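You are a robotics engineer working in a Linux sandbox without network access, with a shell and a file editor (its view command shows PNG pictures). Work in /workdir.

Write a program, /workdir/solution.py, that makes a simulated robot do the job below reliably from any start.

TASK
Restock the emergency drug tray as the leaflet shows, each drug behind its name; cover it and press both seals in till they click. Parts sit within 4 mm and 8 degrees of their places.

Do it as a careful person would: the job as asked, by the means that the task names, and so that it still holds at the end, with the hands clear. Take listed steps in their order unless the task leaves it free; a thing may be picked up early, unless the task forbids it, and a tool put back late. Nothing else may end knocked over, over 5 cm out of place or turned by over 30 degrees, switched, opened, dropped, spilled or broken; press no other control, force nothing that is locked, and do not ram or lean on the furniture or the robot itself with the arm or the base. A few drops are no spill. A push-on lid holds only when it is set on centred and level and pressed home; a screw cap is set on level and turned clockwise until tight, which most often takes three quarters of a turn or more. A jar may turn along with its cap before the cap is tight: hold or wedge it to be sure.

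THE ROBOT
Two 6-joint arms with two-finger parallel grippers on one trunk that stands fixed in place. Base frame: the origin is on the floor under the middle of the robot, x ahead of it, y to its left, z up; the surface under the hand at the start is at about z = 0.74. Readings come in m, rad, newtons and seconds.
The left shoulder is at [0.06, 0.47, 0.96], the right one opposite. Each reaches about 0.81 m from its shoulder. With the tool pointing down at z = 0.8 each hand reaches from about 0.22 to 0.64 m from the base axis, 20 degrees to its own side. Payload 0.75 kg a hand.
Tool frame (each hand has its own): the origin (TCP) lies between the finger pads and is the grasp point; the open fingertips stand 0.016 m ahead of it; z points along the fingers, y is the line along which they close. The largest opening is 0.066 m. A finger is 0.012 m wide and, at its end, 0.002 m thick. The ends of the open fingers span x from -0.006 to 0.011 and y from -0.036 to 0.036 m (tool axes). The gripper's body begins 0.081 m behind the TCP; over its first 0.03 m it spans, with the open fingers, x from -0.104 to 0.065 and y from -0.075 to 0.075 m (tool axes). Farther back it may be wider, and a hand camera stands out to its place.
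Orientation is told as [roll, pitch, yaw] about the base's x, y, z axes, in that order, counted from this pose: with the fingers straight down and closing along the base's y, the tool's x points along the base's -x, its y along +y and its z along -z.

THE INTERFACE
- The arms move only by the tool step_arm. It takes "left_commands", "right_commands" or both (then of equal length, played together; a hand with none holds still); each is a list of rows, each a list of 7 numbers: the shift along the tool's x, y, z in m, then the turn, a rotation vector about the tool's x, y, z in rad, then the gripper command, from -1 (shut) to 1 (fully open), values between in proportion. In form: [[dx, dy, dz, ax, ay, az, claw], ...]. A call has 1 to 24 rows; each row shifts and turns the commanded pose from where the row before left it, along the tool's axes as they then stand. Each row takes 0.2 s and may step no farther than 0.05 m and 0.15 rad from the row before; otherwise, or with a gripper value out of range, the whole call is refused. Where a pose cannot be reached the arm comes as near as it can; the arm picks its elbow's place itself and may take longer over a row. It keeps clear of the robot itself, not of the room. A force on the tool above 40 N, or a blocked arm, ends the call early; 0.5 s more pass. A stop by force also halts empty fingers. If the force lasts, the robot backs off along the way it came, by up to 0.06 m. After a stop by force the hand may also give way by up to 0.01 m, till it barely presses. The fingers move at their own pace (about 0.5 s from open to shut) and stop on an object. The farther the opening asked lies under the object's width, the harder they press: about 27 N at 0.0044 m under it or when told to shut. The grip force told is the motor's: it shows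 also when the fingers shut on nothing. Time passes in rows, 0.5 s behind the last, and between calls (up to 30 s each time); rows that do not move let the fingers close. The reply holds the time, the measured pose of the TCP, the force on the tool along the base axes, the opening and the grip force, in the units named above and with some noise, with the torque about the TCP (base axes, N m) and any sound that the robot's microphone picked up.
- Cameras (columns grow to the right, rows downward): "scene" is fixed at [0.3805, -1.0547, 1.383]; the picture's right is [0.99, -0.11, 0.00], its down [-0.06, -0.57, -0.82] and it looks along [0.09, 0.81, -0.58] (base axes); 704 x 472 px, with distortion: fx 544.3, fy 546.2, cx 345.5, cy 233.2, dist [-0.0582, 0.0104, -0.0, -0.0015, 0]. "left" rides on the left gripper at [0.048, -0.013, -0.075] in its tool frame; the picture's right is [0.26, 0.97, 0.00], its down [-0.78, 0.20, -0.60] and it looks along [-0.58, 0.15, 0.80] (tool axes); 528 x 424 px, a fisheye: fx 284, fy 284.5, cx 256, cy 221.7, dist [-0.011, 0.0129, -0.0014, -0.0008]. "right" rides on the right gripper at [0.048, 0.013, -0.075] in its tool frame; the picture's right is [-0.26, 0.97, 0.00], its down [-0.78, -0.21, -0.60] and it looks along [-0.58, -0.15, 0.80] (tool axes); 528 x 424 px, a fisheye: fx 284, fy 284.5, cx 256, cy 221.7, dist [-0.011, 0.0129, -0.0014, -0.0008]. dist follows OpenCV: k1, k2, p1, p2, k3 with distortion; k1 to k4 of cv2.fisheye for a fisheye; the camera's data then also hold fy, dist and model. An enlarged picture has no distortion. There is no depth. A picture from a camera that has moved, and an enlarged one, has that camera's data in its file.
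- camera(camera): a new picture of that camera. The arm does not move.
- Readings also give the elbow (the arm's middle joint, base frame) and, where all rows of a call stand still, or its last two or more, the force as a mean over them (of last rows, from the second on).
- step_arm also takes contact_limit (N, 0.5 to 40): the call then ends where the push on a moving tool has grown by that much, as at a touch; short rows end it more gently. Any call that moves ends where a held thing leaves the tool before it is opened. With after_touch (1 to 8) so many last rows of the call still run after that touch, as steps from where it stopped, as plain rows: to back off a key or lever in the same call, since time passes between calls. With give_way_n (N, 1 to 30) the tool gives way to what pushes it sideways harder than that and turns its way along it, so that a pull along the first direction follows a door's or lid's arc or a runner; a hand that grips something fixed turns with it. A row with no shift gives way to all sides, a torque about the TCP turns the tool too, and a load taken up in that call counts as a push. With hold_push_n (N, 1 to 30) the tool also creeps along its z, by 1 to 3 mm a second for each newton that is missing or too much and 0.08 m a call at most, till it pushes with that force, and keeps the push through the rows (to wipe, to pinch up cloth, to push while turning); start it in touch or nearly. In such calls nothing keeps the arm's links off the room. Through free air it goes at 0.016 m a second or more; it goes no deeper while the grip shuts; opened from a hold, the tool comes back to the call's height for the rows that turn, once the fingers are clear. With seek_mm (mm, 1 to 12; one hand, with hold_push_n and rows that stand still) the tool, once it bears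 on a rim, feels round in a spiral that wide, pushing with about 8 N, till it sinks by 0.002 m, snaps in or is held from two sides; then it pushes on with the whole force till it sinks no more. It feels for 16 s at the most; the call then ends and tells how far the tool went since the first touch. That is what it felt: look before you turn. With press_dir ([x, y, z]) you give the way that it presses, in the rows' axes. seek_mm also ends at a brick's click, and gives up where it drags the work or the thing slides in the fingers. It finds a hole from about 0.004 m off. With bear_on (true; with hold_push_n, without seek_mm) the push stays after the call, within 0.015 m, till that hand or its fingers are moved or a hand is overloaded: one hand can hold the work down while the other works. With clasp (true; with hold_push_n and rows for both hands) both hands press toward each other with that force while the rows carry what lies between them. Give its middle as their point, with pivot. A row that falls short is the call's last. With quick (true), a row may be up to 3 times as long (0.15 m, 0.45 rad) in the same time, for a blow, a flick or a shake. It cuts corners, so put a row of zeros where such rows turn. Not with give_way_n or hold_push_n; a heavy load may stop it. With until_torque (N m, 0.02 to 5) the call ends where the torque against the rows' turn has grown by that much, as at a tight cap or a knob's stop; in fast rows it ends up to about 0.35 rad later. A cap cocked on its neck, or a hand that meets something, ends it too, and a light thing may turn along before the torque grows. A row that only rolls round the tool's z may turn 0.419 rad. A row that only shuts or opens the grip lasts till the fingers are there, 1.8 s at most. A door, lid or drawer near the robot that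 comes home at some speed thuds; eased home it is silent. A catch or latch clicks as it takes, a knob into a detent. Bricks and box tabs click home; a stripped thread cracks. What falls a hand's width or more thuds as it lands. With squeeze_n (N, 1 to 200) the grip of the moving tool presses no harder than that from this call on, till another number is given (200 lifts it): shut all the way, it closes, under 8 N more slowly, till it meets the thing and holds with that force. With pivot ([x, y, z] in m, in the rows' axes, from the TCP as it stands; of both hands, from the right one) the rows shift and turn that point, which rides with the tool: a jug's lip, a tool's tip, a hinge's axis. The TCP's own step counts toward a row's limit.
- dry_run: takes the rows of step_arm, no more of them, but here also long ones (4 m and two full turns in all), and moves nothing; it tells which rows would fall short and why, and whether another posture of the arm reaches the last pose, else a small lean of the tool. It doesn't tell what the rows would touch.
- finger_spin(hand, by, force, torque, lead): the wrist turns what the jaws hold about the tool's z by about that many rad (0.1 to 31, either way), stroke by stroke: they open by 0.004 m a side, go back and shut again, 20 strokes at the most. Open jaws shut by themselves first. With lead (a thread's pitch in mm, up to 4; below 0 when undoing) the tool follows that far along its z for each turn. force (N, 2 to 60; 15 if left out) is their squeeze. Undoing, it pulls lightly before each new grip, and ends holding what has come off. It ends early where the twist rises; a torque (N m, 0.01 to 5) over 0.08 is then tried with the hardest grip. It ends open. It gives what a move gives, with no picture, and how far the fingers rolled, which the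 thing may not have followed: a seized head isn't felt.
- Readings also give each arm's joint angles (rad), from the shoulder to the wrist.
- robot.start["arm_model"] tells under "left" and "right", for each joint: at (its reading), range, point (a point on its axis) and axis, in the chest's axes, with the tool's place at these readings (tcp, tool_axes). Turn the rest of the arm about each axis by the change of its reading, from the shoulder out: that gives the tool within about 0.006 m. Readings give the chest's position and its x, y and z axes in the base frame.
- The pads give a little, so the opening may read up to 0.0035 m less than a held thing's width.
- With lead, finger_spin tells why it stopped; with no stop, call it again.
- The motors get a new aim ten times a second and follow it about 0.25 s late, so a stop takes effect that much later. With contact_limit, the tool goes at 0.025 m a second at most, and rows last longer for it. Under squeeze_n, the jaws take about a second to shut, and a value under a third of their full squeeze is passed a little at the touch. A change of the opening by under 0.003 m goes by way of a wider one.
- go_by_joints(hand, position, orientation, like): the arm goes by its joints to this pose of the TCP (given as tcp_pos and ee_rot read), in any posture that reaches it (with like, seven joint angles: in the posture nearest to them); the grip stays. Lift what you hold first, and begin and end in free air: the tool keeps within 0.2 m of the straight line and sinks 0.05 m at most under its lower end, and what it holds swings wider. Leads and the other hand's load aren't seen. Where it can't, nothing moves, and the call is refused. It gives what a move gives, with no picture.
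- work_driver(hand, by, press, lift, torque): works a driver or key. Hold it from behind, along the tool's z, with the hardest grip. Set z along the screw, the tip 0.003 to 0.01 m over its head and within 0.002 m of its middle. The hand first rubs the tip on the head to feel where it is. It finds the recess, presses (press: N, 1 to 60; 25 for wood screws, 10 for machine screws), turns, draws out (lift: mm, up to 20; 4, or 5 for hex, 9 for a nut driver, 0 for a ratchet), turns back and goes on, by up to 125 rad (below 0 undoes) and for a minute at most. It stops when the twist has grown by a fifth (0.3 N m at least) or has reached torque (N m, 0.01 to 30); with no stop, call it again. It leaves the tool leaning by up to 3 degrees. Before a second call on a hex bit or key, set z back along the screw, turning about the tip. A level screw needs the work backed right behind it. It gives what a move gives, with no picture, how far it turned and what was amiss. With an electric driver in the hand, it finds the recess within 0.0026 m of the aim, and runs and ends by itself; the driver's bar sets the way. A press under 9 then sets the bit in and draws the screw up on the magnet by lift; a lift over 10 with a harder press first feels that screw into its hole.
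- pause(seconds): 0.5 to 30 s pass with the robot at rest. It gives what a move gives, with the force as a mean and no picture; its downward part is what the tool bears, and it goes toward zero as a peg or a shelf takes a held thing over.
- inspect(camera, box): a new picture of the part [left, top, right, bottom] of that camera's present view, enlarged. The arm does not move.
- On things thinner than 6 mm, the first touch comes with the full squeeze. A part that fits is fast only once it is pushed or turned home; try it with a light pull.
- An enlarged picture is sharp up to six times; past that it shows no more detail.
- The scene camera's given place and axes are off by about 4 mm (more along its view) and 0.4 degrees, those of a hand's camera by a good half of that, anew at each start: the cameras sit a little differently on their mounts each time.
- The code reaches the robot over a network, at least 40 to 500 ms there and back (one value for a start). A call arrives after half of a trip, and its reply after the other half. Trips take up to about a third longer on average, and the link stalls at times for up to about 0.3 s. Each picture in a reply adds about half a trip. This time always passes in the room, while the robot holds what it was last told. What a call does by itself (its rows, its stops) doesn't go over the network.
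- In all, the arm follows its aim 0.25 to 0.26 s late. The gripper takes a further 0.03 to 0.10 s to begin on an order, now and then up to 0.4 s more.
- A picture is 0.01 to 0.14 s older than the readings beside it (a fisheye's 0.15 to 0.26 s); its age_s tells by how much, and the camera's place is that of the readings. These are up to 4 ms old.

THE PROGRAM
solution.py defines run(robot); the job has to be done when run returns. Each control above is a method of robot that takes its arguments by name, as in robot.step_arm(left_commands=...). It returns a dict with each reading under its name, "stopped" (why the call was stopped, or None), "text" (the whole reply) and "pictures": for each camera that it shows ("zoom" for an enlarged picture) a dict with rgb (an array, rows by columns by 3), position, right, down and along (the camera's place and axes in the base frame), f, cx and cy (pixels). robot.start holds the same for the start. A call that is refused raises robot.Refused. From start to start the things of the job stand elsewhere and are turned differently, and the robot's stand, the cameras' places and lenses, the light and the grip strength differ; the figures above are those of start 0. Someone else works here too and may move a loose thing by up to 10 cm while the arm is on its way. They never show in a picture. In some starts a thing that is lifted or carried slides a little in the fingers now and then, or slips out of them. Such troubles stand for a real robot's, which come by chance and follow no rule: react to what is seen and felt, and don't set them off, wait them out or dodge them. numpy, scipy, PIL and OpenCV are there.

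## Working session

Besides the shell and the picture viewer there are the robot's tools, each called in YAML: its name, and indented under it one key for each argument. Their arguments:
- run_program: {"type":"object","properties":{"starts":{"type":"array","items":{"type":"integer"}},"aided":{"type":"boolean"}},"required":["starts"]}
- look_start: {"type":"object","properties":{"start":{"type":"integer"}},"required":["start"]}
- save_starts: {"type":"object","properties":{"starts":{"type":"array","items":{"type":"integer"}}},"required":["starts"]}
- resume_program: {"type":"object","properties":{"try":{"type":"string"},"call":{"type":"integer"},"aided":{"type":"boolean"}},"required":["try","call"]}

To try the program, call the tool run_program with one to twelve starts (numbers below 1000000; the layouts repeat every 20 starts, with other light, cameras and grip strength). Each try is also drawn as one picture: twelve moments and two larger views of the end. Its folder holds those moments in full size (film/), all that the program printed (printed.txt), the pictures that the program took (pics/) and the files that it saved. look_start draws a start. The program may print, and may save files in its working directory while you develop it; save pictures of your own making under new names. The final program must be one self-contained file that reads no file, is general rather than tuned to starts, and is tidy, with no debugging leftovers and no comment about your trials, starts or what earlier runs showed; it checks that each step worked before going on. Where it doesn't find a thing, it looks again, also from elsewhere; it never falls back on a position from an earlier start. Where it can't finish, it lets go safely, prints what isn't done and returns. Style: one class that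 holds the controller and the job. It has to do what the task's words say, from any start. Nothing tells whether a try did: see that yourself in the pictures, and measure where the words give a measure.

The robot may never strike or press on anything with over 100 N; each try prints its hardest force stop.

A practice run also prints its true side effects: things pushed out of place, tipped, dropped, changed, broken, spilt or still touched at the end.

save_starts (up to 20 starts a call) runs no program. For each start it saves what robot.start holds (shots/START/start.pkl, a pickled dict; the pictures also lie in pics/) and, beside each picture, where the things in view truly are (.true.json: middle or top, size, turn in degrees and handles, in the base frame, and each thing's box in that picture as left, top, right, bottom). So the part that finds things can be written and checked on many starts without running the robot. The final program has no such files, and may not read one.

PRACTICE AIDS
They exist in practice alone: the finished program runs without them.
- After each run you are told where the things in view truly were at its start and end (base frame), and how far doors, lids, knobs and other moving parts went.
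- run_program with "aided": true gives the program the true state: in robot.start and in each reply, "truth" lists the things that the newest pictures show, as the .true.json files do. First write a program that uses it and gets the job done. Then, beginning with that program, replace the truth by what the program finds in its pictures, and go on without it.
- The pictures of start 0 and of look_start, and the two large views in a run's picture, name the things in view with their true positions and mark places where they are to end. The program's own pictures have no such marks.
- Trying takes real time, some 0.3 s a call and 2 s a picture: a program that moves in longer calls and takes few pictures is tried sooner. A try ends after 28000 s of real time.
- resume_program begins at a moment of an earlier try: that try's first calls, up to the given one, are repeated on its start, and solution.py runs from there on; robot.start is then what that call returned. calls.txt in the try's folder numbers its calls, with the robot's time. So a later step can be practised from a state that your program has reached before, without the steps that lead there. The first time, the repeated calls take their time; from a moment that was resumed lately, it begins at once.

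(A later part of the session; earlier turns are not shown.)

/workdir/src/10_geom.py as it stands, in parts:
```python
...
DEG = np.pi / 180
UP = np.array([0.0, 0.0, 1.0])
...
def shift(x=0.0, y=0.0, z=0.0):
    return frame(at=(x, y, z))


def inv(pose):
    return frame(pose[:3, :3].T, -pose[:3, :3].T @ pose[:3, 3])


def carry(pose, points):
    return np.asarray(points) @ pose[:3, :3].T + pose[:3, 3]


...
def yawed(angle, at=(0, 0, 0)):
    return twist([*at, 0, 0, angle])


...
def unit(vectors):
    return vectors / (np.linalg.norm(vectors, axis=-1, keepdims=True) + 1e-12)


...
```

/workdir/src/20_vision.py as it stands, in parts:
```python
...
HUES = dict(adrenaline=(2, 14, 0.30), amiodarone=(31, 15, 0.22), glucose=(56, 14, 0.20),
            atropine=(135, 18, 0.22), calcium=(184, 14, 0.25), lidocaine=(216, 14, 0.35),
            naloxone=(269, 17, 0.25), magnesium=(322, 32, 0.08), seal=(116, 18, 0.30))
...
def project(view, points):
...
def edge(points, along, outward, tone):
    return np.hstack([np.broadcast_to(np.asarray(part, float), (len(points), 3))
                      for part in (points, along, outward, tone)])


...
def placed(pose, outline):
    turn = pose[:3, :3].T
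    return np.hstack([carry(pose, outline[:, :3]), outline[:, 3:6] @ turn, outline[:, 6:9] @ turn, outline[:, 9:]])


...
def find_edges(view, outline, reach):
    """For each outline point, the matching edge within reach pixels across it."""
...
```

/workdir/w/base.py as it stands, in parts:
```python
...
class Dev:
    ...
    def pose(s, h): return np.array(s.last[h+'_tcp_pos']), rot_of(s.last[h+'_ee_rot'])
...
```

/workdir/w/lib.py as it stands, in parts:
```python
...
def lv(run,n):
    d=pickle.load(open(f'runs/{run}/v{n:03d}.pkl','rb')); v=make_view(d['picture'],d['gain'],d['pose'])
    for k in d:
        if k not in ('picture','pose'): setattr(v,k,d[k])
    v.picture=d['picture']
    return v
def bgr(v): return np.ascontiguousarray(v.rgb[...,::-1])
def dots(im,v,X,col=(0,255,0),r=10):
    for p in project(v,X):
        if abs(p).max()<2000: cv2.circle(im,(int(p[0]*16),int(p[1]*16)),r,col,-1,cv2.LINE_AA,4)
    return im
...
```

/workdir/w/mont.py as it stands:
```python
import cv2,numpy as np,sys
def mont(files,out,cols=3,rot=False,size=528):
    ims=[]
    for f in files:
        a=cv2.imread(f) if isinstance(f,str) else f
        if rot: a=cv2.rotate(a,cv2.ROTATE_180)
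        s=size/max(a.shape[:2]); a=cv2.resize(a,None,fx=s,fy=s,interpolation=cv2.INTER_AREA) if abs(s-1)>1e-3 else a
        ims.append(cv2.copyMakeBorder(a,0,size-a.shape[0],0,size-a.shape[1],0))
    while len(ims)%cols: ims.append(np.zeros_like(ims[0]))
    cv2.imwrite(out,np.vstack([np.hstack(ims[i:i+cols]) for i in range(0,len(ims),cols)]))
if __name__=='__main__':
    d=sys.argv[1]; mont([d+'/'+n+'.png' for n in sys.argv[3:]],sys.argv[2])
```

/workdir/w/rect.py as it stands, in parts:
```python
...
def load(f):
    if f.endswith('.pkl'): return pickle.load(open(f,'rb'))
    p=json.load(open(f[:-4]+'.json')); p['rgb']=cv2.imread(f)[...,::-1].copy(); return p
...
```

```bash
cd /workdir && cat src/40_ctl.py w/dev.py w/exp.py w/lib.py
```

```text
# ---------------------------------------------------------------- the robot and its job

CAMERA_AT = dict(left=np.array([48, -13, -75]) * MM, right=np.array([48, 13, -75]) * MM)
OPEN = 66 * MM
# How far a hand's model may be off: joint zeros, the arm's footing and the camera's seat.
MODEL_SPREAD = np.r_[np.array([2, 1, 1, 6, 1.5, 6]) * DEG, [4 * MM] * 3, np.array([0.5, 0.7, 0.3]) * DEG,
                     [3 * MM] * 3, [0.3 * DEG] * 3]
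WORK_MIDDLE = np.array([0.45, -0.15, 0.8])


class Restocker:
    def __init__(self, robot):
        self.robot = robot
        self.state = robot.start
        self.hands = {}
        for side in ("left", "right"):
            chain = make_chain(robot.start["arm_model"][side], np.array(robot.start["chest position"]))
            picture = robot.start["pictures"][side]
            read = self.read_pose(side)
            self.hands[side] = Record(
                side=side, chain=chain, angles=chain.at.copy(), command=read, opening=OPEN,
                model=np.zeros(18), mount=inv(read) @ self.given_pose(picture), fingers=np.eye(4),
                gain=white_balance(picture["rgb"]), lens=picture, moved_at=-9.0,
                lag=np.array([[-4, -19, -7, -4, -6, -6], [4, 7, 9, 4, 3, 6]]) * MM)
        self.left, self.right = self.hands["left"], self.hands["right"]
        self.tray = None
        self.take(robot.start)

    # ------------------------------------------------------------ readings and the hand's model

    def read_pose(self, side):
        turn = Rotation.from_euler("xyz", self.state[side + "_ee_rot"]).as_matrix()
        return frame(turn @ DOWNWARD, self.state[side + "_tcp_pos"])

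    @staticmethod
    def given_pose(picture):
        axes = np.array([picture["right"], picture["down"], picture["along"]]).T
        return frame(Rotation.from_matrix(axes).as_matrix(), picture["position"])

    def take(self, reply):
        self.state = reply
        for hand in self.hands.values():
            hand.angles = inverse(hand.chain, self.read_pose(hand.side), np.array(reply[hand.side + "_joint angles"])[JOINTS])[0]
        return reply

    @staticmethod
    def footing(model):
        return frame(at=WORK_MIDDLE) @ twist(model[6:12]) @ frame(at=-WORK_MIDDLE)

    def body(self, hand, angles, model):
        return self.footing(model) @ forward(hand.chain, angles + model[:6]) @ twist(model[12:])

    def tool(self, hand, angles=None):
        """Where the fingers truly are."""
        return self.body(hand, hand.angles if angles is None else angles, hand.model) @ hand.fingers

    def angles_for(self, hand, goal, near=None):
        """The joint readings at which the fingers truly are at the goal, and how far they miss it."""
        model = hand.model
        wanted = inv(self.footing(model)) @ goal @ inv(twist(model[12:]) @ hand.fingers)
        angles, miss = inverse(hand.chain, wanted, (hand.angles if near is None else near) + model[:6])
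        return angles - model[:6], miss

    # ------------------------------------------------------------ moving

    def rows_to(self, hand, angles, stride=35 * MM):
        start, goal = hand.command, forward(hand.chain, angles)
        way = untwist(inv(start) @ goal)
        count = int(max(1, np.ceil(np.linalg.norm(way[:3]) / stride), np.ceil(np.linalg.norm(way[3:]) / 0.13)))
        hand.command = goal
        claw = float(np.clip(2 * hand.opening / OPEN - 1, -1, 1))
        return [[*(twist(way * k / count)[:3, :3].T @ way[:3] / count).tolist(), *(way[3:] / count).tolist(), claw]
                for k in range(count)]

    def play(self, hand, rows, **options):
        for first in range(0, len(rows), 24):
            reply = self.take(self.robot.step_arm(**{hand.side + "_commands": rows[first:first + 24]}, **options))
            if reply["stopped"]:
                break
        return reply

    def go(self, hand, *goals, stride=35 * MM, wait=0, **options):
        rows, angles = [], hand.angles
        for goal in goals:
            before = angles
            angles, miss = self.angles_for(hand, goal, angles)
            if miss > MM:
                print("out of reach", hand.side, goal[:3, 3], miss)
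            lead = np.where(angles > before, hand.lag[1], hand.lag[0])
            lead = np.where(np.abs(angles - before) < 2 * MM, hand.lag.mean(0), lead)
            rows += self.rows_to(hand, angles + lead, stride)
        rows += [[0.0] * 6 + rows[-1][6:]] * wait
        return self.play(hand, rows, **options)

    def grip(self, hand, opening, **options):
        hand.opening = opening
        return self.play(hand, [[0.0] * 6 + [float(np.clip(2 * opening / OPEN - 1, -1, 1))]], **options)

    # ------------------------------------------------------------ looking

    def view_of(self, hand, picture):
        read = self.given_pose(picture) @ inv(hand.mount)
        angles = inverse(hand.chain, read, hand.angles)[0]
        view = make_view(picture, hand.gain, self.body(hand, angles, hand.model) @ hand.mount)
        view.angles, view.hand = angles, hand
        return view

    def look(self, hand, points=None, margin=12):
        """A picture of the hand's camera, enlarged to the part that holds the points."""
        if points is None:
            return self.view_of(hand, self.robot.camera(camera=hand.side)["pictures"][hand.side])
        lens = make_view(hand.lens, 1, self.body(hand, hand.angles, hand.model) @ hand.mount)
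        pixels = np.clip(project(lens, points), [70, 0], lens.size - [70, 60])
        low, high = pixels.min(0) - margin, pixels.max(0) + margin
        half = max(45, (high - low).max() / 2)
        middle = np.clip((low + high) / 2, half, lens.size - half)
        box = [int(round(value)) for value in (*(middle - half), *(middle + half))]
        return self.view_of(hand, self.robot.inspect(camera=hand.side, box=box)["pictures"]["zoom"])

    def viewpoint(self, hand, target, heading, tilt, distance, outward=14 * DEG):
        """The tool pose from which the camera sees the target clear of the fingers."""
        pose = aimed(heading, tilt)
        sight = CAMERA_AT[hand.side] * [1, 0, 1] + distance * np.array([-np.sin(outward), 0, np.cos(outward)])
        return frame(at=target - carry(pose, sight)) @ pose

    def azimuth(self, hand, place):
        way = place - hand.chain.points[1]
        return np.arctan2(way[1], way[0])

    # ------------------------------------------------------------ learning where the hands truly are

    def solve_models(self, sights):
        """Fit both hands' models, and the tray's place, to what the cameras saw of the tray."""
        hands = list(self.hands.values())
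        noise = np.array([0.3 * MM] * 3 + [0.1 * DEG] * 3)

        def unpack(x):
            return {hand.side: x[18 * k:18 * k + 18] * MODEL_SPREAD for k, hand in enumerate(hands)}, \
                yawed(x[38], [x[36], x[37], FOAM])

        def misses(x):
            models, tray = unpack(x)
            return [untwist(inv(self.body(sight.hand, sight.angles, models[sight.hand.side]) @ sight.hand.mount)
                            @ tray @ inv(sight.tray)) / noise for sight in sights]

        start = np.r_[(*(hand.model / MODEL_SPREAD for hand in hands), self.tray[:2, 3], yaw_of(self.tray))]
        best = least_squares(lambda x: np.concatenate([*misses(x), x[:36]]), start, x_scale="jac", max_nfev=15).x
        models, self.tray = unpack(best)
        for hand in hands:
            hand.model = models[hand.side]
        return np.abs(misses(best)).max(1)

    def tray_corners(self):
        return carry(self.tray, np.array([[x, y, 0] for x in (-130, 0, 130) for y in (-90, 90)]) * MM)


import pickle, time
np.set_printoptions(linewidth=200, suppress=True, precision=2)
class Dev(Restocker):
    n = 0
    log = []
    def view_of(self, hand, picture):
        v = super().view_of(hand, picture); self.n += 1
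        pickle.dump(dict(picture=dict(picture), pose=v.pose, gain=hand.gain, side=hand.side, tool=self.tool(hand, v.angles), angles=v.angles,
                         opening=self.state[hand.side + '_opening'], tray=self.tray, tag=getattr(self, 'tag', '')), open(f'v{self.n:03d}.pkl', 'wb'))
        return v
    def take(self, reply):
        r = super().take(reply)
        self.log.append(dict({k: v for k, v in reply.items() if k not in ('pictures', 'truth')}, tag=getattr(self, 'tag', ''),
            **{s: dict(q=h.angles.copy(), cmd=inverse(h.chain, h.command, h.angles)[0], tool=self.tool(h)) for s, h in self.hands.items()}))
        return r
    def done(self): pickle.dump(self.log, open('log.pkl', 'wb'))
    def calib(self):
        R = self.right; wide = [.05]*3+[.15, .15, .3]; sights = []
        def add(v, f):
            sights.append(Record(hand=v.hand, angles=v.angles, tray=inv(v.pose) @ f.pose))
            e = untwist(inv(self.tray) @ f.pose); m = self.solve_models(sights)
            print('sight', v.hand.side, f.count, round(f.share, 2), e[:3]*1e3, e[3:]/DEG, 'res', m.round(1))
        v = self.view_of(R, self.robot.start['pictures']['right']); f = search_tray(v, [0.48, -0.2], 0.34, wide)
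        self.tray = yawed(yaw_of(f.pose), [*f.pose[:2, 3], FOAM]); add(v, f)
        c = self.tray[:3, 3]
        self.go(self.left, aimed(-0.7, 0.1, [0.30, 0.22, 1.02]))
        az = self.azimuth(R, c)
        for h, t, d in ((-0.9, 0.05, 0.26), (-0.4, 0.5, 0.25), (0.3, 0.55, 0.24), (0.8, 0.15, 0.25)):
            self.go(R, self.viewpoint(R, c, az+h, t, d), wait=2); v = self.look(R, self.tray_corners())
            add(v, fit([v], lambda eye: TRAY_OUTLINE, fit([v], lambda eye: NAME_OUTLINE, self.tray, wide, (20, 12, 6)).pose, wide, (6, 4, 3)))
        self.go(R, aimed(-0.2, 0.1, [0.36, -0.50, 1.02]))
        L = self.left
        for k, (p, h, t) in enumerate((([0.36, -0.02, 0.97], -1.1, 0.45), ([0.30, -0.08, 0.93], -0.6, 0.5), ([0.45, 0.0, 0.95], -1.6, 0.55))):
            self.go(L, aimed(h, t, p), wait=2); v = self.look(L, self.tray_corners() if k else None)
            add(v, search_tray(v, c, 0.25, wide) if k == 0 else fit([v], lambda eye: TRAY_OUTLINE, fit([v], lambda eye: NAME_OUTLINE, self.tray, wide, (20, 12, 6)).pose, wide, (6, 4, 3)))
        for h in (R, L): print(h.side, h.model[:6]/DEG, h.model[6:9]*1e3, h.model[9:12]/DEG, h.model[12:15]*1e3, h.model[15:]/DEG)
        print('tray', self.tray[:3, 3]*1000, yaw_of(self.tray)/DEG)
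def run(robot):
    d = Dev(robot); R, L = d.right, d.left
    try:
        d.calib()
        t = robot.start['truth'][0]; off = d.tray[:3, 3]*[1, 1, 0] - np.array(t['centre'])*[1, 1, 0]; print('off', off*1000)
        P = lambda *a: np.array(a)+off
        def around(p, r): return np.array([p+np.array([x, y, z])*r for x in (-1, 1) for y in (-1, 1) for z in (-1, 1)])
        d.tag = 'stockL'
        for tgt, h, t, dist, r in ((P(.385, .055, .79), -0.8, 0.1, 0.27, .09), (P(.50, .05, .79), -0.6, 0.2, 0.27, .09), (P(.573, .09, .79), -0.2, 0.5, 0.19, .045), (P(.503, .127, .785), -0.6, 0.45, 0.17, .03), (P(.54, -.026, .775), -0.9, 0.55, 0.2, .035)):
            d.go(L, d.viewpoint(L, tgt, h, t, dist), wait=2); d.look(L, around(tgt, r))
        d.go(L, aimed(-0.7, 0.1, [0.30, 0.25, 1.02]))
        d.tag = 'cover'
        for h, t, dist in ((0, 0.0, 0.34), (-0.9, 0.2, 0.32)):
            tgt = np.array([0.45, -0.62, 0.80]); d.go(R, d.viewpoint(R, tgt, h, t, dist), wait=2); d.look(R, around(tgt, 0.12))
        d.go(R, aimed(0.3, 0.1, [0.40, -0.3, 1.0]))
        d.tag = 'stockR'
        for tgt, h, t, dist, r in ((P(.385, .055, .79), 0.9, 0.3, 0.29, .09), (P(.50, .05, .79), 0.8, 0.4, 0.3, .09), (P(.503, -.026, .775), 0.6, 0.5, 0.16, .02), (P(.383, -.026, .775), 0.9, 0.5, 0.16, .03)):
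            d.go(R, d.viewpoint(R, tgt, h, t, dist), wait=2); d.look(R, around(tgt, r))
        d.tag = 'grasp'
        g = lambda z: aimed(0.9, 0.25, P(.383, -.026, .746+z)) @ shift(z=-8*MM)
        R.opening = 0.044
        d.go(R, g(0.085), wait=2); d.look(R, around(P(.383, -.026, .78), 0.03))
        d.go(R, g(0.030), stride=0.01, wait=2); d.look(R, around(P(.383, -.026, .775), 0.03)); print('at', untwist(inv(g(0.03)) @ d.tool(R))*1000)
        r = d.grip(R, 0); print('opening', r['right_opening'], r['right_finger_force']); d.look(R, around(P(.383, -.026, .775), 0.03))
        r = d.go(R, g(0.045), g(0.10), stride=0.015, wait=2); print('opening', r['right_opening'], r['stopped']); d.look(R); d.look(R, around(P(.383, -.026, .845), 0.03))
        k = carry(d.tray, [-0.063, -0.056, 0])
        g2 = lambda z: aimed(0.4, 0.25, k+[0, 0, 0.03+z]) @ shift(z=-8*MM)
        d.go(R, g2(0.04), g2(0.008), wait=2); d.look(R); d.look(R, around(k+[0, 0, 0.02], 0.035))
        d.go(R, g2(0.04)); d.tag = 'ramp'
        q = inverse(R.chain, R.command, R.angles)[0]
        for s in [1]*15+[-1]*24+[1]*24+[-1]*15:
            q = q+s*np.array([2, 2.5, -2.5, 2, 2, 2])*1e-3
            d.play(R, d.rows_to(R, q))
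    finally: d.done()
import sys,json,pickle,time,glob,os
sys.path.insert(0,'w')
exec(''.join(open(f).read() for f in sorted(glob.glob('src/[123]*.py'))))
from mont import mont
np.set_printoptions(linewidth=200,suppress=True,precision=2)
def lv(run,n):
    d=pickle.load(open(f'runs/{run}/v{n:03d}.pkl','rb')); v=make_view(d['picture'],d['gain'],d['pose'])
    for k in d:
        if k not in ('picture','pose'): setattr(v,k,d[k])
    v.picture=d['picture']
    return v
def bgr(v): return np.ascontiguousarray(v.rgb[...,::-1])
def dots(im,v,X,col=(0,255,0),r=10):
    for p in project(v,X):
        if abs(p).max()<2000: cv2.circle(im,(int(p[0]*16),int(p[1]*16)),r,col,-1,cv2.LINE_AA,4)
    return im
def show(v,outline_of,pose,im=None):
    im=bgr(v) if im is None else im
    o=placed(pose,outline_of(carry(inv(pose),v.pose[:3,3]))); t,n,g,vis=find_edges(v,o,3); r=((project(v,o[:,:3])-t)*n).sum(1); g&=abs(r)<1.2
    dots(im,v,o[g,:3]); dots(im,v,o[~g&vis,:3],(255,0,255)); return im
```

View /workdir/w/b.png

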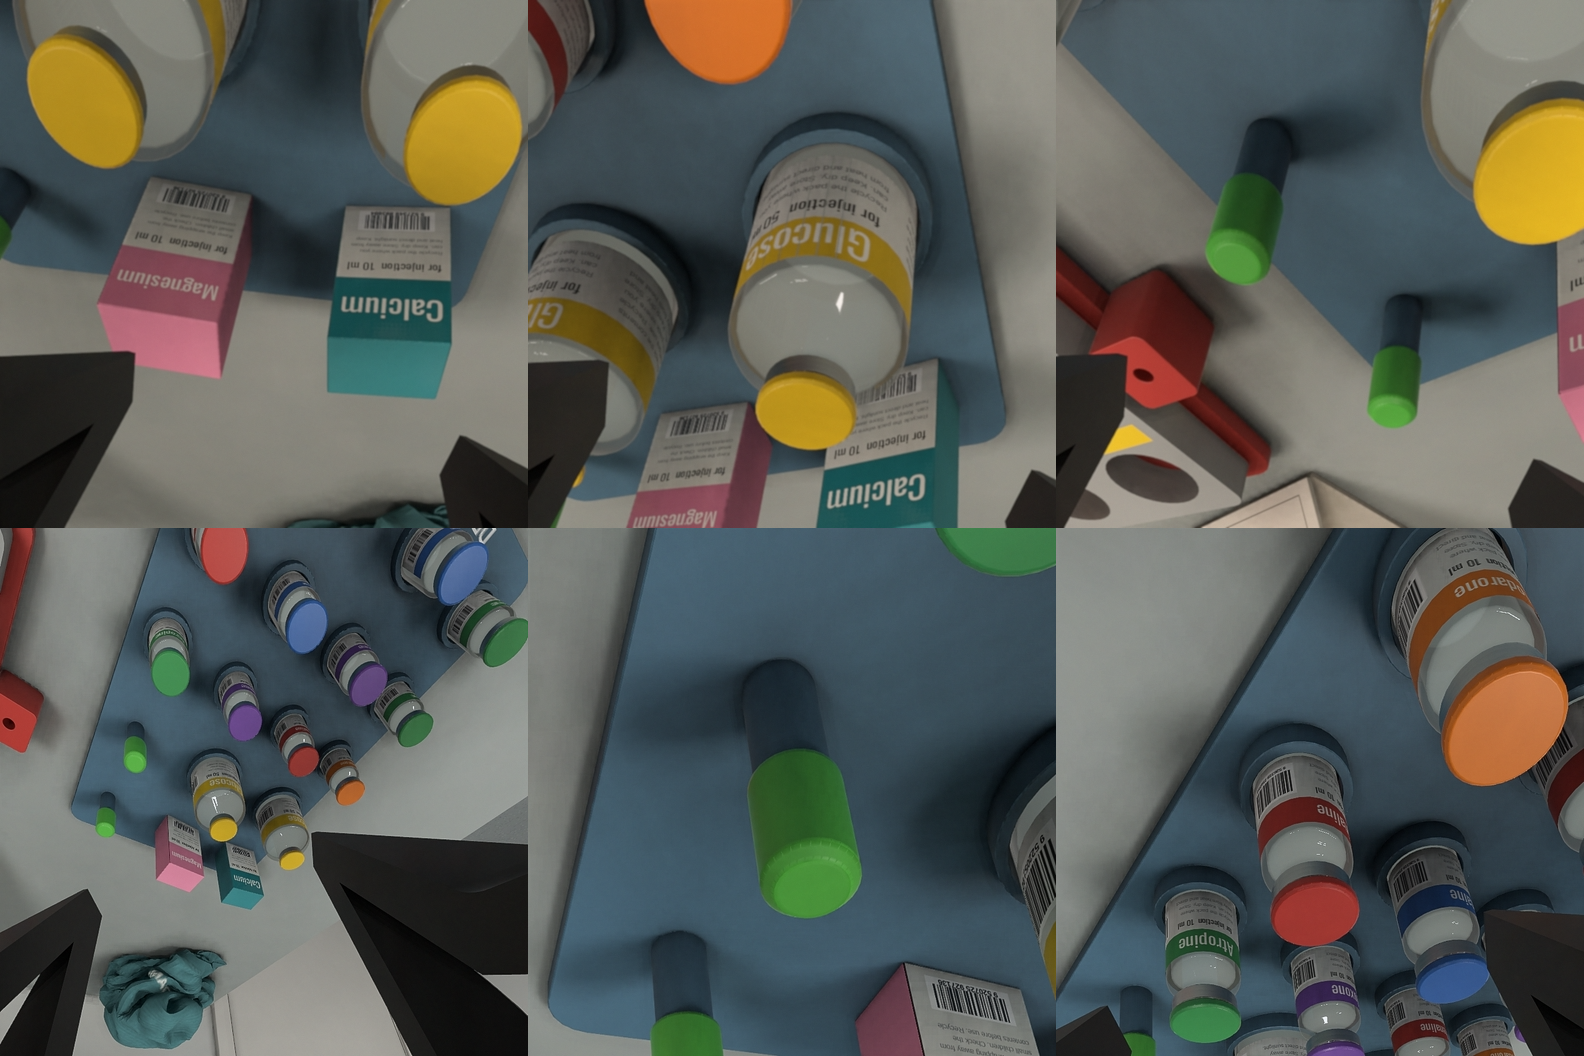

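```bash
cd /workdir && cat w/mont.py && cat runs/006_start0/printed.txt | head -40 && ls runs/006_start0 && python3 -c "
import json
d=json.load(open('shots/0/pics/'+sorted(__import__('os').listdir('shots/0/pics'))[0].split('.')[0]+'.true.json'))
print(json.dumps(d)[:2500])"
```

```text
import cv2,numpy as np,sys
def mont(files,out,cols=3,rot=False,size=528):
    ims=[]
    for f in files:
        a=cv2.imread(f) if isinstance(f,str) else f
        if rot: a=cv2.rotate(a,cv2.ROTATE_180)
        s=size/max(a.shape[:2]); a=cv2.resize(a,None,fx=s,fy=s,interpolation=cv2.INTER_AREA) if abs(s-1)>1e-3 else a
        ims.append(cv2.copyMakeBorder(a,0,size-a.shape[0],0,size-a.shape[1],0))
    while len(ims)%cols: ims.append(np.zeros_like(ims[0]))
    cv2.imwrite(out,np.vstack([np.hstack(ims[i:i+cols]) for i in range(0,len(ims),cols)]))
if __name__=='__main__':
    d=sys.argv[1]; mont([d+'/'+n+'.png' for n in sys.argv[3:]],sys.argv[2])
sight right 864 0.91 [  0.     0.   -11.88] [-6.03  5.35  0.28] res [0.]
sight right 929 0.97 [-6.12 -2.67 -1.67] [-0.29  0.01  0.26] res [0.6 0.6]
sight right 910 0.95 [-1.02 -2.21 -0.17] [-0.13  0.27  0.18] res [0.8 0.6 0.6]
sight right 904 0.96 [2.91 2.37 0.05] [ 0.44 -0.29 -0.31] res [1.2 0.4 0.8 0.4]
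sight right 861 0.98 [-0.07 -0.16  0.35] [0.14 0.02 0.02] res [1.2 0.5 0.7 0.6 0.6]
sight left 864 0.89 [-18.53  -5.24   8.09] [-1.9  -3.49  5.22] res [1.2 0.5 0.7 0.6 0.6 0.1]
sight left 709 0.92 [ 1.92 -2.3   1.28] [-0.19 -0.34 -0.25] res [1.2 0.5 0.7 0.6 0.6 0.3 0.2]
sight left 949 0.97 [-1.67  1.13  1.72] [0.24 0.04 0.15] res [1.2 0.5 0.7 0.6 0.6 1.7 1.  0.8]
right [ 2.57  0.32  0.08 -7.27  0.51 -2.49] [-0.37  2.85  0.56] [-0.42 -0.57 -0.06] [-1.78  1.41  0.99] [-0.07 -0.34 -0.01]
left [ 1.02  0.22 -0.18 -2.95  1.61 -1.47] [ 0.37 -2.85  1.88] [ 0.11 -0.1   0.06] [ 0.2  -0.02  0.02] [-0.09 -0.24  0.  ]
tray [ 497.97 -254.09  774.  ] -97.77471018487114
off [-5.03 -0.09  0.  ]
at [-0.02 -0.85 -0.46  3.71 -2.02  2.48]
opening 0.0227 26.7
opening 0.0227 None
calls.txt
film
film.png
log.pkl
pics
printed.txt
solution.py
v001.pkl
v002.pkl
v003.pkl
v004.pkl
v005.pkl
v006.pkl
v007.pkl
v008.pkl
v009.pkl
v010.pkl
v011.pkl
v012.pkl
v013.pkl
v014.pkl
v015.pkl
v016.pkl
v017.pkl
v018.pkl
v019.pkl
v020.pkl
v021.pkl
v022.pkl
v023.pkl
v024.pkl
v025.pkl
v026.pkl
{"time_s": 0.0, "things": [{"name": "emergency drug tray", "centre": [0.503, -0.254, 0.757], "size": [0.332, 0.196, 0.034], "yaw": -98.0, "tilt": 0, "foot_top_z": [0.74, 0.774], "box": [-67, 54, 81, 238]}, {"name": "adrenaline vial", "centre": [0.383, -0.026, 0.772], "size": [0.024, 0.024, 0.052], "yaw": -115.0, "tilt": 0, "foot_top_z": [0.746, 0.798], "box": [85, 88, 122, 121]}, {"name": "adrenaline vial", "centre": [0.328, 0.028, 0.772], "size": [0.024, 0.024, 0.052], "yaw": -78.0, "tilt": 0, "foot_top_z": [0.746, 0.798], "box": [132, 46, 168, 75]}, {"name": "adrenaline vial", "centre": [0.438, 0.082, 0.772], "size": [0.024, 0.024, 0.052], "yaw": -91.0, "tilt": 0, "foot_top_z": [0.746, 0.798], "box": [176, 139, 200, 173]}, {"name":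 "atropine vial", "centre": [0.383, 0.136, 0.772], "size": [0.024, 0.024, 0.052], "yaw": -104.0, "tilt": 0, "foot_top_z": [0.746, 0.798], "box": [230, 104, 251, 135]}, {"name": "atropine vial", "centre": [0.438, -0.026, 0.772], "size": [0.024, 0.024, 0.052], "yaw": -67.0, "tilt": 0, "foot_top_z": [0.746, 0.798], "box": [97, 131, 120, 143]}, {"name": "atropine vial", "centre": [0.328, 0.136, 0.772], "size": [0.024, 0.024, 0.052], "yaw": -80.0, "tilt": 0, "foot_top_z": [0.746, 0.798], "box": [238, 60, 263, 86]}, {"name": "naloxone vial", "centre": [0.383, 0.082, 0.772], "size": [0.024, 0.024, 0.052], "yaw": -93.0, "tilt": 0, "foot_top_z": [0.746, 0.798], "box": [179, 97, 207, 129]}, {"name": "naloxone vial", "centre": [0.438, 0.028, 0.772], "size": [0.024, 0.024, 0.052], "yaw": -106.0, "tilt": 0, "foot_top_z": [0.746, 0.798]}, {"name": "amiodarone vial", "centre": [0.328, -0.026, 0.772], "size": [0.024, 0.024, 0.052], "yaw": -69.0, "tilt": 0, "foot_top_z": [0.746, 0.798], "box": [84, 43, 125, 74]}, {"name": "amiodarone vial", "centre": [0.438, 0.136, 0.772], "size": [0.024, 0.024, 0.052], "yaw": -82.0, "tilt": 0, "foot_top_z": [0.746, 0.798], "box": [221, 145, 242, 179]}, {"name": "lidocaine vial", "centre": [0.328, 0.082, 0.772], "size": [0.024, 0.024, 0.052], "yaw": -95.0, "tilt": 0, "foot_top_z": [0.746, 0.798], "box": [185, 51, 214, 79]}, {"name": "lidocaine vial", "centre": [0.383, 0.028, 0.772], "size": [0.024, 0.024, 0.052], "yaw": -108.0, "tilt": 0, "foot_top_z": [0.746, 0.798], "box": [130, 92, 163, 124]}, {"name": "glucose vial", "centre": [0.503, 0.127, 0.782], "size": [0.042, 0.042, 0.073], "yaw": -98.0, "tilt": 0, "foot_top_z": [0.746, 0.819], "box": [201, 182, 234, 232]}, {"name": "calcium carton", "centre": [0.573,
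```

```bash
cd /workdir && cat > w/m1.py <<'E'
exec(open('w/lib.py').read())
mont([bgr(lv('006_start0',n)) for n in (14,15,21,23,24,26)],'w/a.png')
E
python3 w/m1.py
```

```text
(no output)
```

View /workdir/w/a.png

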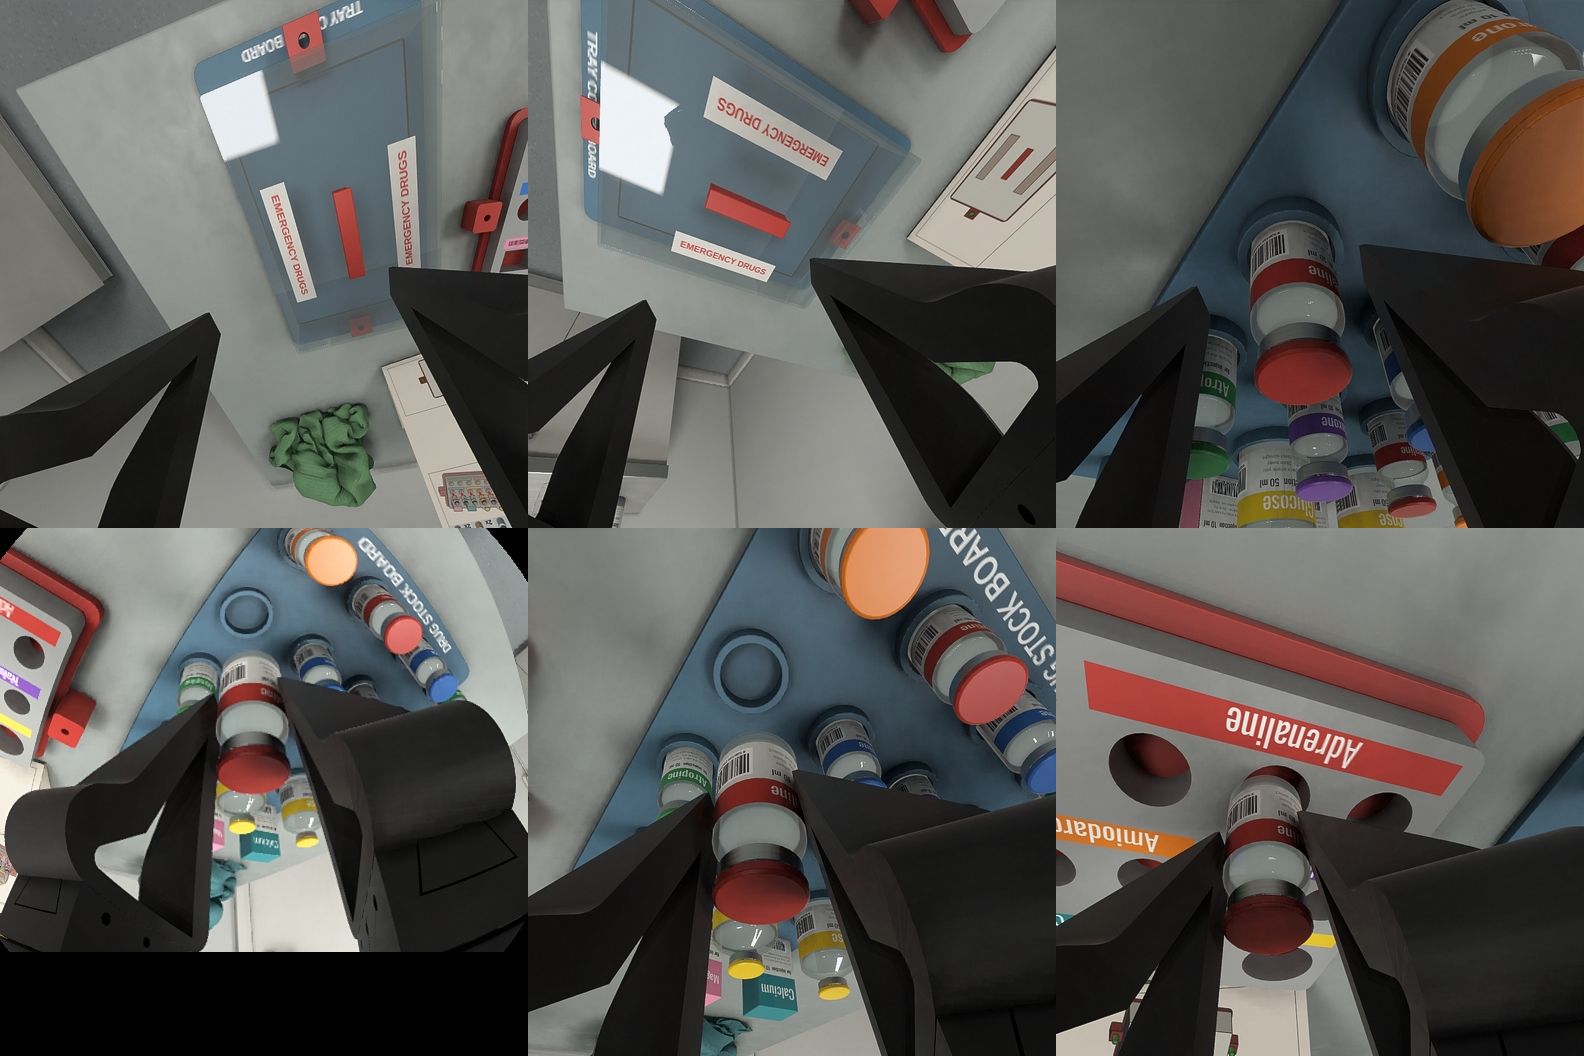

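```bash
cd /workdir && cat >> w/lib.py <<'E'
def dimfit(views, make, p0, sig, reaches=(8,5,3,3), per_view=0.5e-3):
    """make(p, eye_world, k) -> world outline. Each view also gets a free small shift."""
    p0=np.array(p0,float); n=len(p0); x=np.zeros(n+3*len(views)); sig=np.r_[sig,[per_view]*(3*len(views))]
    def outl(x,k,counts=None):
        v=views[k]; o=make(p0+x[:n]*sig[:n], v.pose[:3,3], k).copy(); o[:,:3]+=x[n+3*k:n+3*k+3]*per_view; return o
    for reach in reaches:
        F=[]
        for k,v in enumerate(views):
            o=outl(x,k); t,nn,g,vis=find_edges(v,o,reach); F.append((t,nn,g,len(o)))
        def res(x):
            r=[]
            for k,v in enumerate(views):
                o=outl(x,k); t,nn,g,L=F[k]
                assert len(o)==L
                r.append((((project(v,o[:,:3])-t)*nn).sum(1))[g])
            return np.r_[np.concatenate(r)/0.5, x]
        s=least_squares(res,x,loss='cauchy',f_scale=max(1,reach/2)); x=s.x
    r=res(x)[:-len(x)]*0.5
    cov=np.linalg.inv(s.jac.T@s.jac)
    print('n',len(r),'in',(abs(r)<1).sum(),'rms',np.sqrt(np.mean(r[abs(r)<1.5]**2)).round(2))
    return p0+x[:n]*sig[:n], np.sqrt(np.diag(cov))[:n]*sig[:n], [outl(x,k) for k in range(len(views))]
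def showo(v,o,im=None):
    im=bgr(v) if im is None else im
    t,n,g,vis=find_edges(v,o,3); r=((project(v,o[:,:3])-t)*n).sum(1); g&=abs(r)<1.2
    dots(im,v,o[g,:3]); dots(im,v,o[~g&vis,:3],(255,0,255)); return im
def narc(m,r,tone,a,b,n=24,sign=1,up=None):
    an=a+(b-a)*(np.arange(n)+.5)/n; o=np.c_[np.cos(an),np.sin(an),np.zeros(n)]
    return edge(np.asarray(m)+r*o,np.cross(UP,o),sign*o if up is None else up,tone)
def nline(a,b,out,tone,n=10):
    a,b=np.array(a,float),np.array(b,float); return edge(a+(b-a)*((np.arange(n)+.5)/n)[:,None],unit(b-a),out,tone)
def ncyl(c,eye,r,lo,hi,tone,parts):
    e=eye-np.r_[c[:2],0]; tw=np.arctan2(e[1],e[0]); h=np.arccos(min(r/np.hypot(*e[:2]),1)); P=[]; c=np.r_[c[:2],0]
    if 'top' in parts: P.append(narc(c+hi*UP,r,tone,tw+h,tw+2*np.pi-h))
    if 'foot' in parts: P.append(narc(c+lo*UP,r,tone,tw-h*.9,tw+h*.9,up=-UP))
    if 'brim' in parts: P.append(narc(c+hi*UP,r,tone,tw-h*.9,tw+h*.9,up=UP))
    if 'sides' in parts:
        for a in (tw-h,tw+h):
            o=np.array([np.cos(a),np.sin(a),0]); P.append(nline(c+r*o+lo*UP,c+r*o+hi*UP,o,tone,6))
    return np.vstack(P)
E
cat > w/m2.py <<'E'
exec(open('w/lib.py').read())
run='006_start0'; off=np.array([-.005,0,0])
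ims=[]
def vial(name,c,ns,R,H,rc,hc,b0,b1):
    V=[lv(run,n) for n in ns]; T=HUES[name]
    def make(p,eye,k):
        x,y,z,rc,hc,b0,b1,Rb=p
        return np.vstack([ncyl([x,y],eye,rc,z+H-hc,z+H,T,'top foot sides'),ncyl([x,y],eye,Rb,z+b0,z+b1,T,'foot brim sides')])
    p,s,O=dimfit(V,make,[*(np.array(c)+off[:2]),.746,rc,hc,b0,b1,R],[5e-3,5e-3,3e-3,2e-3,2e-3,5e-3,5e-3,1e-3],(14,10,6,4,3,3))
    print(name,p*1e3,s*1e3)
    ims.extend(showo(v,o) for v,o in zip(V,O))
vial('adrenaline',(.383,-.026),(9,16,19,20,21),.012,.052,.0105,.004,.020,.028)
vial('atropine',(.438,-.026),(9,10,17,19),.012,.052,.0105,.004,.020,.028)
vial('glucose',(.503,.127),(10,12,17),.021,.073,.0105,.004,.030,.042)
mont(ims,'w/a.png',4,size=400)
E
python3 w/m2.py
```

```text
n 500 in 460 rms 0.43
adrenaline [376.47 -26.38 746.23  10.78   2.38  24.45  33.35  11.97] [0.33 0.27 0.44 0.04 0.08 0.14 0.1  0.05]
n 403 in 342 rms 0.45
atropine [431.38 -25.97 746.08  10.76   2.42  24.28  33.27  11.86] [0.51 0.4  0.79 0.05 0.11 0.16 0.13 0.06]
n 323 in 263 rms 0.47
glucose [495.49 126.78 746.67  10.77   2.23  35.53  48.55  20.89] [0.53 0.34 0.67 0.05 0.09 0.17 0.13 0.09]
```

View /workdir/w/a.png

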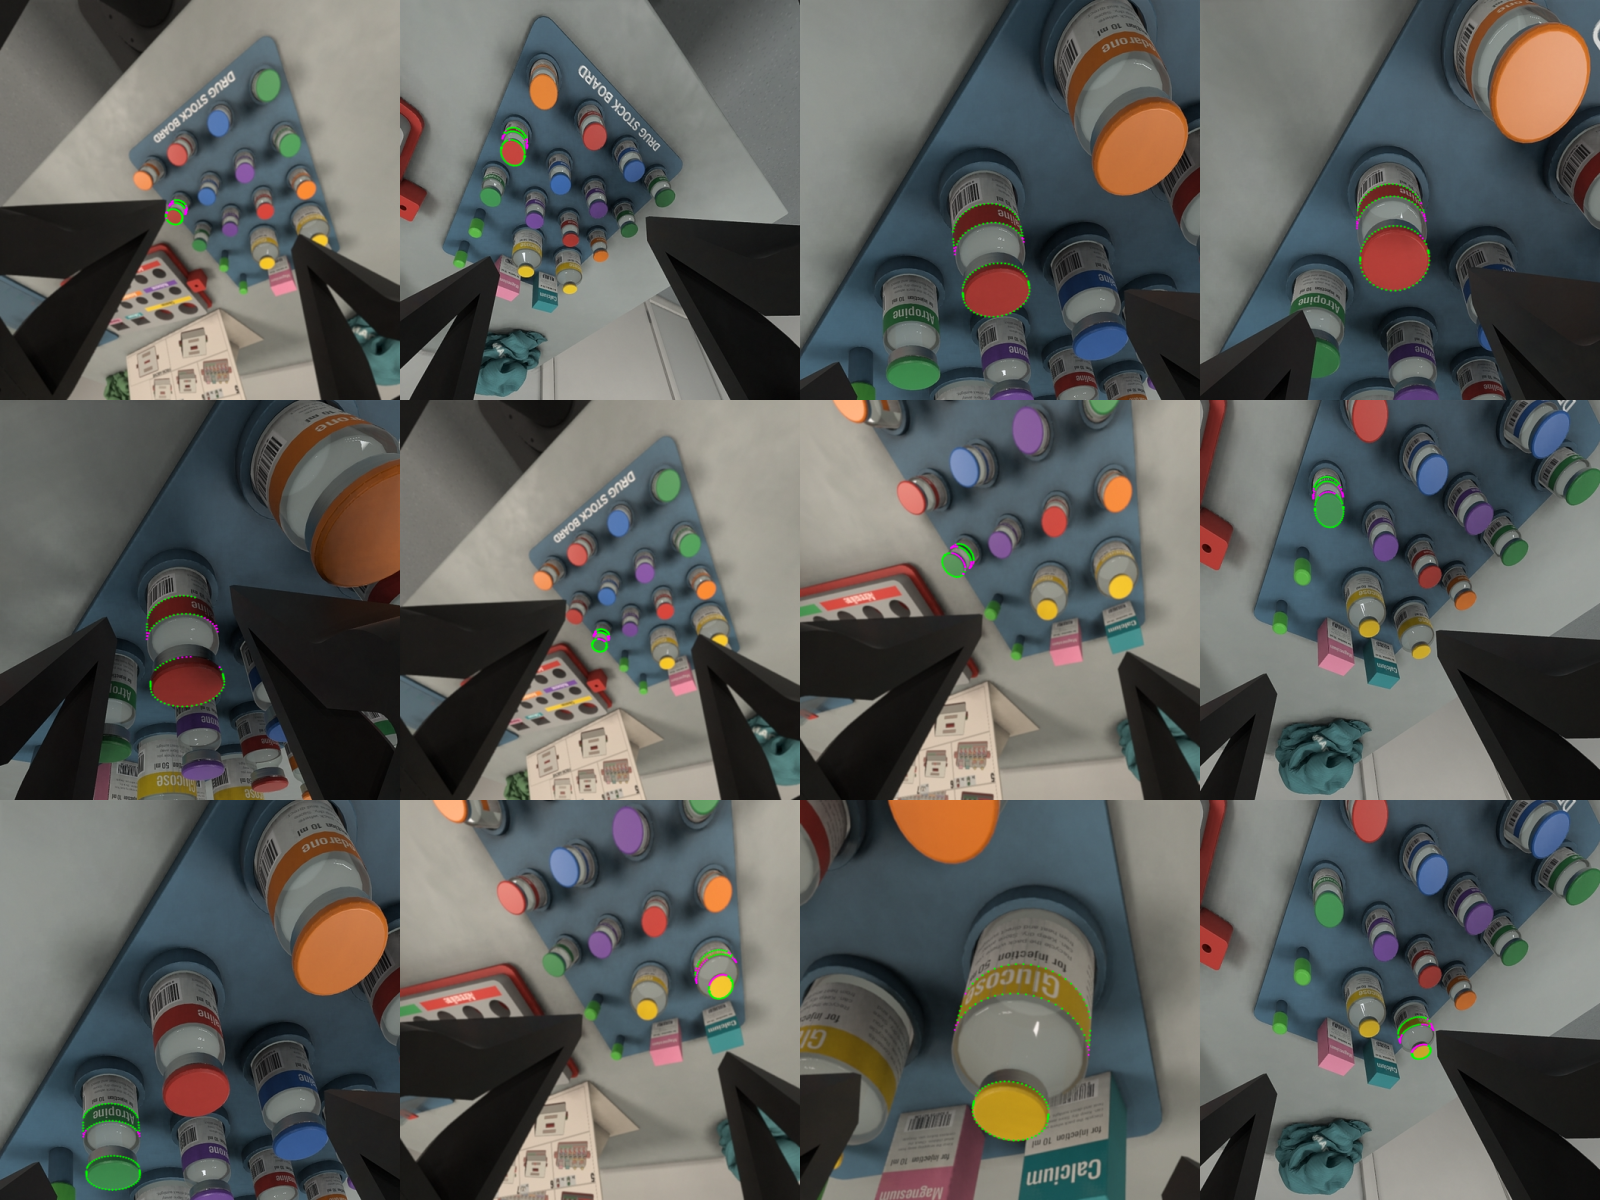

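```bash
cd /workdir && cat > w/m3.py <<'E'
exec(open('w/lib.py').read())
run='006_start0'; off=np.array([-.007,0,0])
ims=[]
def seal(c,ns):
    V=[lv(run,n) for n in ns]; T=HUES['seal']
    def make(p,eye,k):
        x,y,lo,hi,r=p
        return np.vstack([ncyl([x,y],eye,r,lo,hi-0.002,T,'foot sides'),ncyl([x,y],eye,r,lo,hi,T,'top')])
    p,s,O=dimfit(V,make,[*(np.array(c)+off[:2]),.766,.786,.006],[5e-3,5e-3,5e-3,5e-3,2e-3],(20,14,10,6,4,3,3))
    print('seal',p*1e3,s*1e3)
    ims.extend(showo(v,o) for v,o in zip(V,O))
seal((.503,-.026),(10,13,17,18))
seal((.573,-.026),(10,13,17,18))
def box(name,c,yaw,ns):
    V=[lv(run,n) for n in ns]; T=HUES[name]
    def make(p,eye,k):
        x,y,a,z,L,W,b=p; P=yawed(a,[x,y,0]); e=carry(inv(P),eye); o=[]
        o.append(nline([-L/2,W/2,z],[L/2,W/2,z],[0,1,0],T))
        o.append(nline([-L/2,-W/2,b],[L/2,-W/2,b],[0,0,-1],T))
        for s in (-1,1):
            if s*e[0]<L/2:
                o.append(nline([s*L/2,-W/2,z],[s*L/2,W/2,z],[s,0,0],T)); o.append(nline([s*L/2,-W/2,z],[s*L/2,-W/2,b],[s,0,0],T))
            else:
                o.append(nline([s*L/2,W/2,z],[s*L/2,W/2,b],[0,1,0],T)); o.append(nline([s*L/2,-W/2,b-.002],[s*L/2,-W/2,b-.02],[0,-1,0],T))
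        return placed(P,np.vstack(o))
    p,s,O=dimfit(V,make,[*(np.array(c)+off[:2]),yaw*DEG,.812,.038,.026,.79],[5e-3,5e-3,.2,3e-3,2e-3,2e-3,5e-3],(20,14,10,6,4,3,3))
    print(name,p*1e3,p[2]/DEG,s*1e3)
    ims.extend(showo(v,o) for v,o in zip(V,O))
box('calcium',(.573,.125),-85,(10,11,17,24))
box('magnesium',(.573,.05),-90,(10,11,17,12))
mont(ims,'w/a.png',4,size=400)
E
python3 w/m3.py
```

```text
n 232 in 225 rms 0.37
seal [492.96 -22.83 771.54 791.44   7.71] [0.43 0.33 0.72 0.65 0.04]
n 207 in 206 rms 0.31
seal [560.76 -22.69 771.45 791.26   7.72] [0.56 0.29 0.6  0.56 0.04]
n 227 in 226 rms 0.17
calcium [  565.78   124.43 -1484.16   813.06    37.54    25.18   785.43] -85.03607465795301 [0.62 0.49 2.61 0.59 0.14 0.18 0.68]
n 195 in 191 rms 0.22
magnesium [  565.76    50.96 -1636.69   812.68    37.26    25.41   785.16] -93.77570782692885 [0.54 0.33 2.23 0.56 0.13 0.17 0.64]
```

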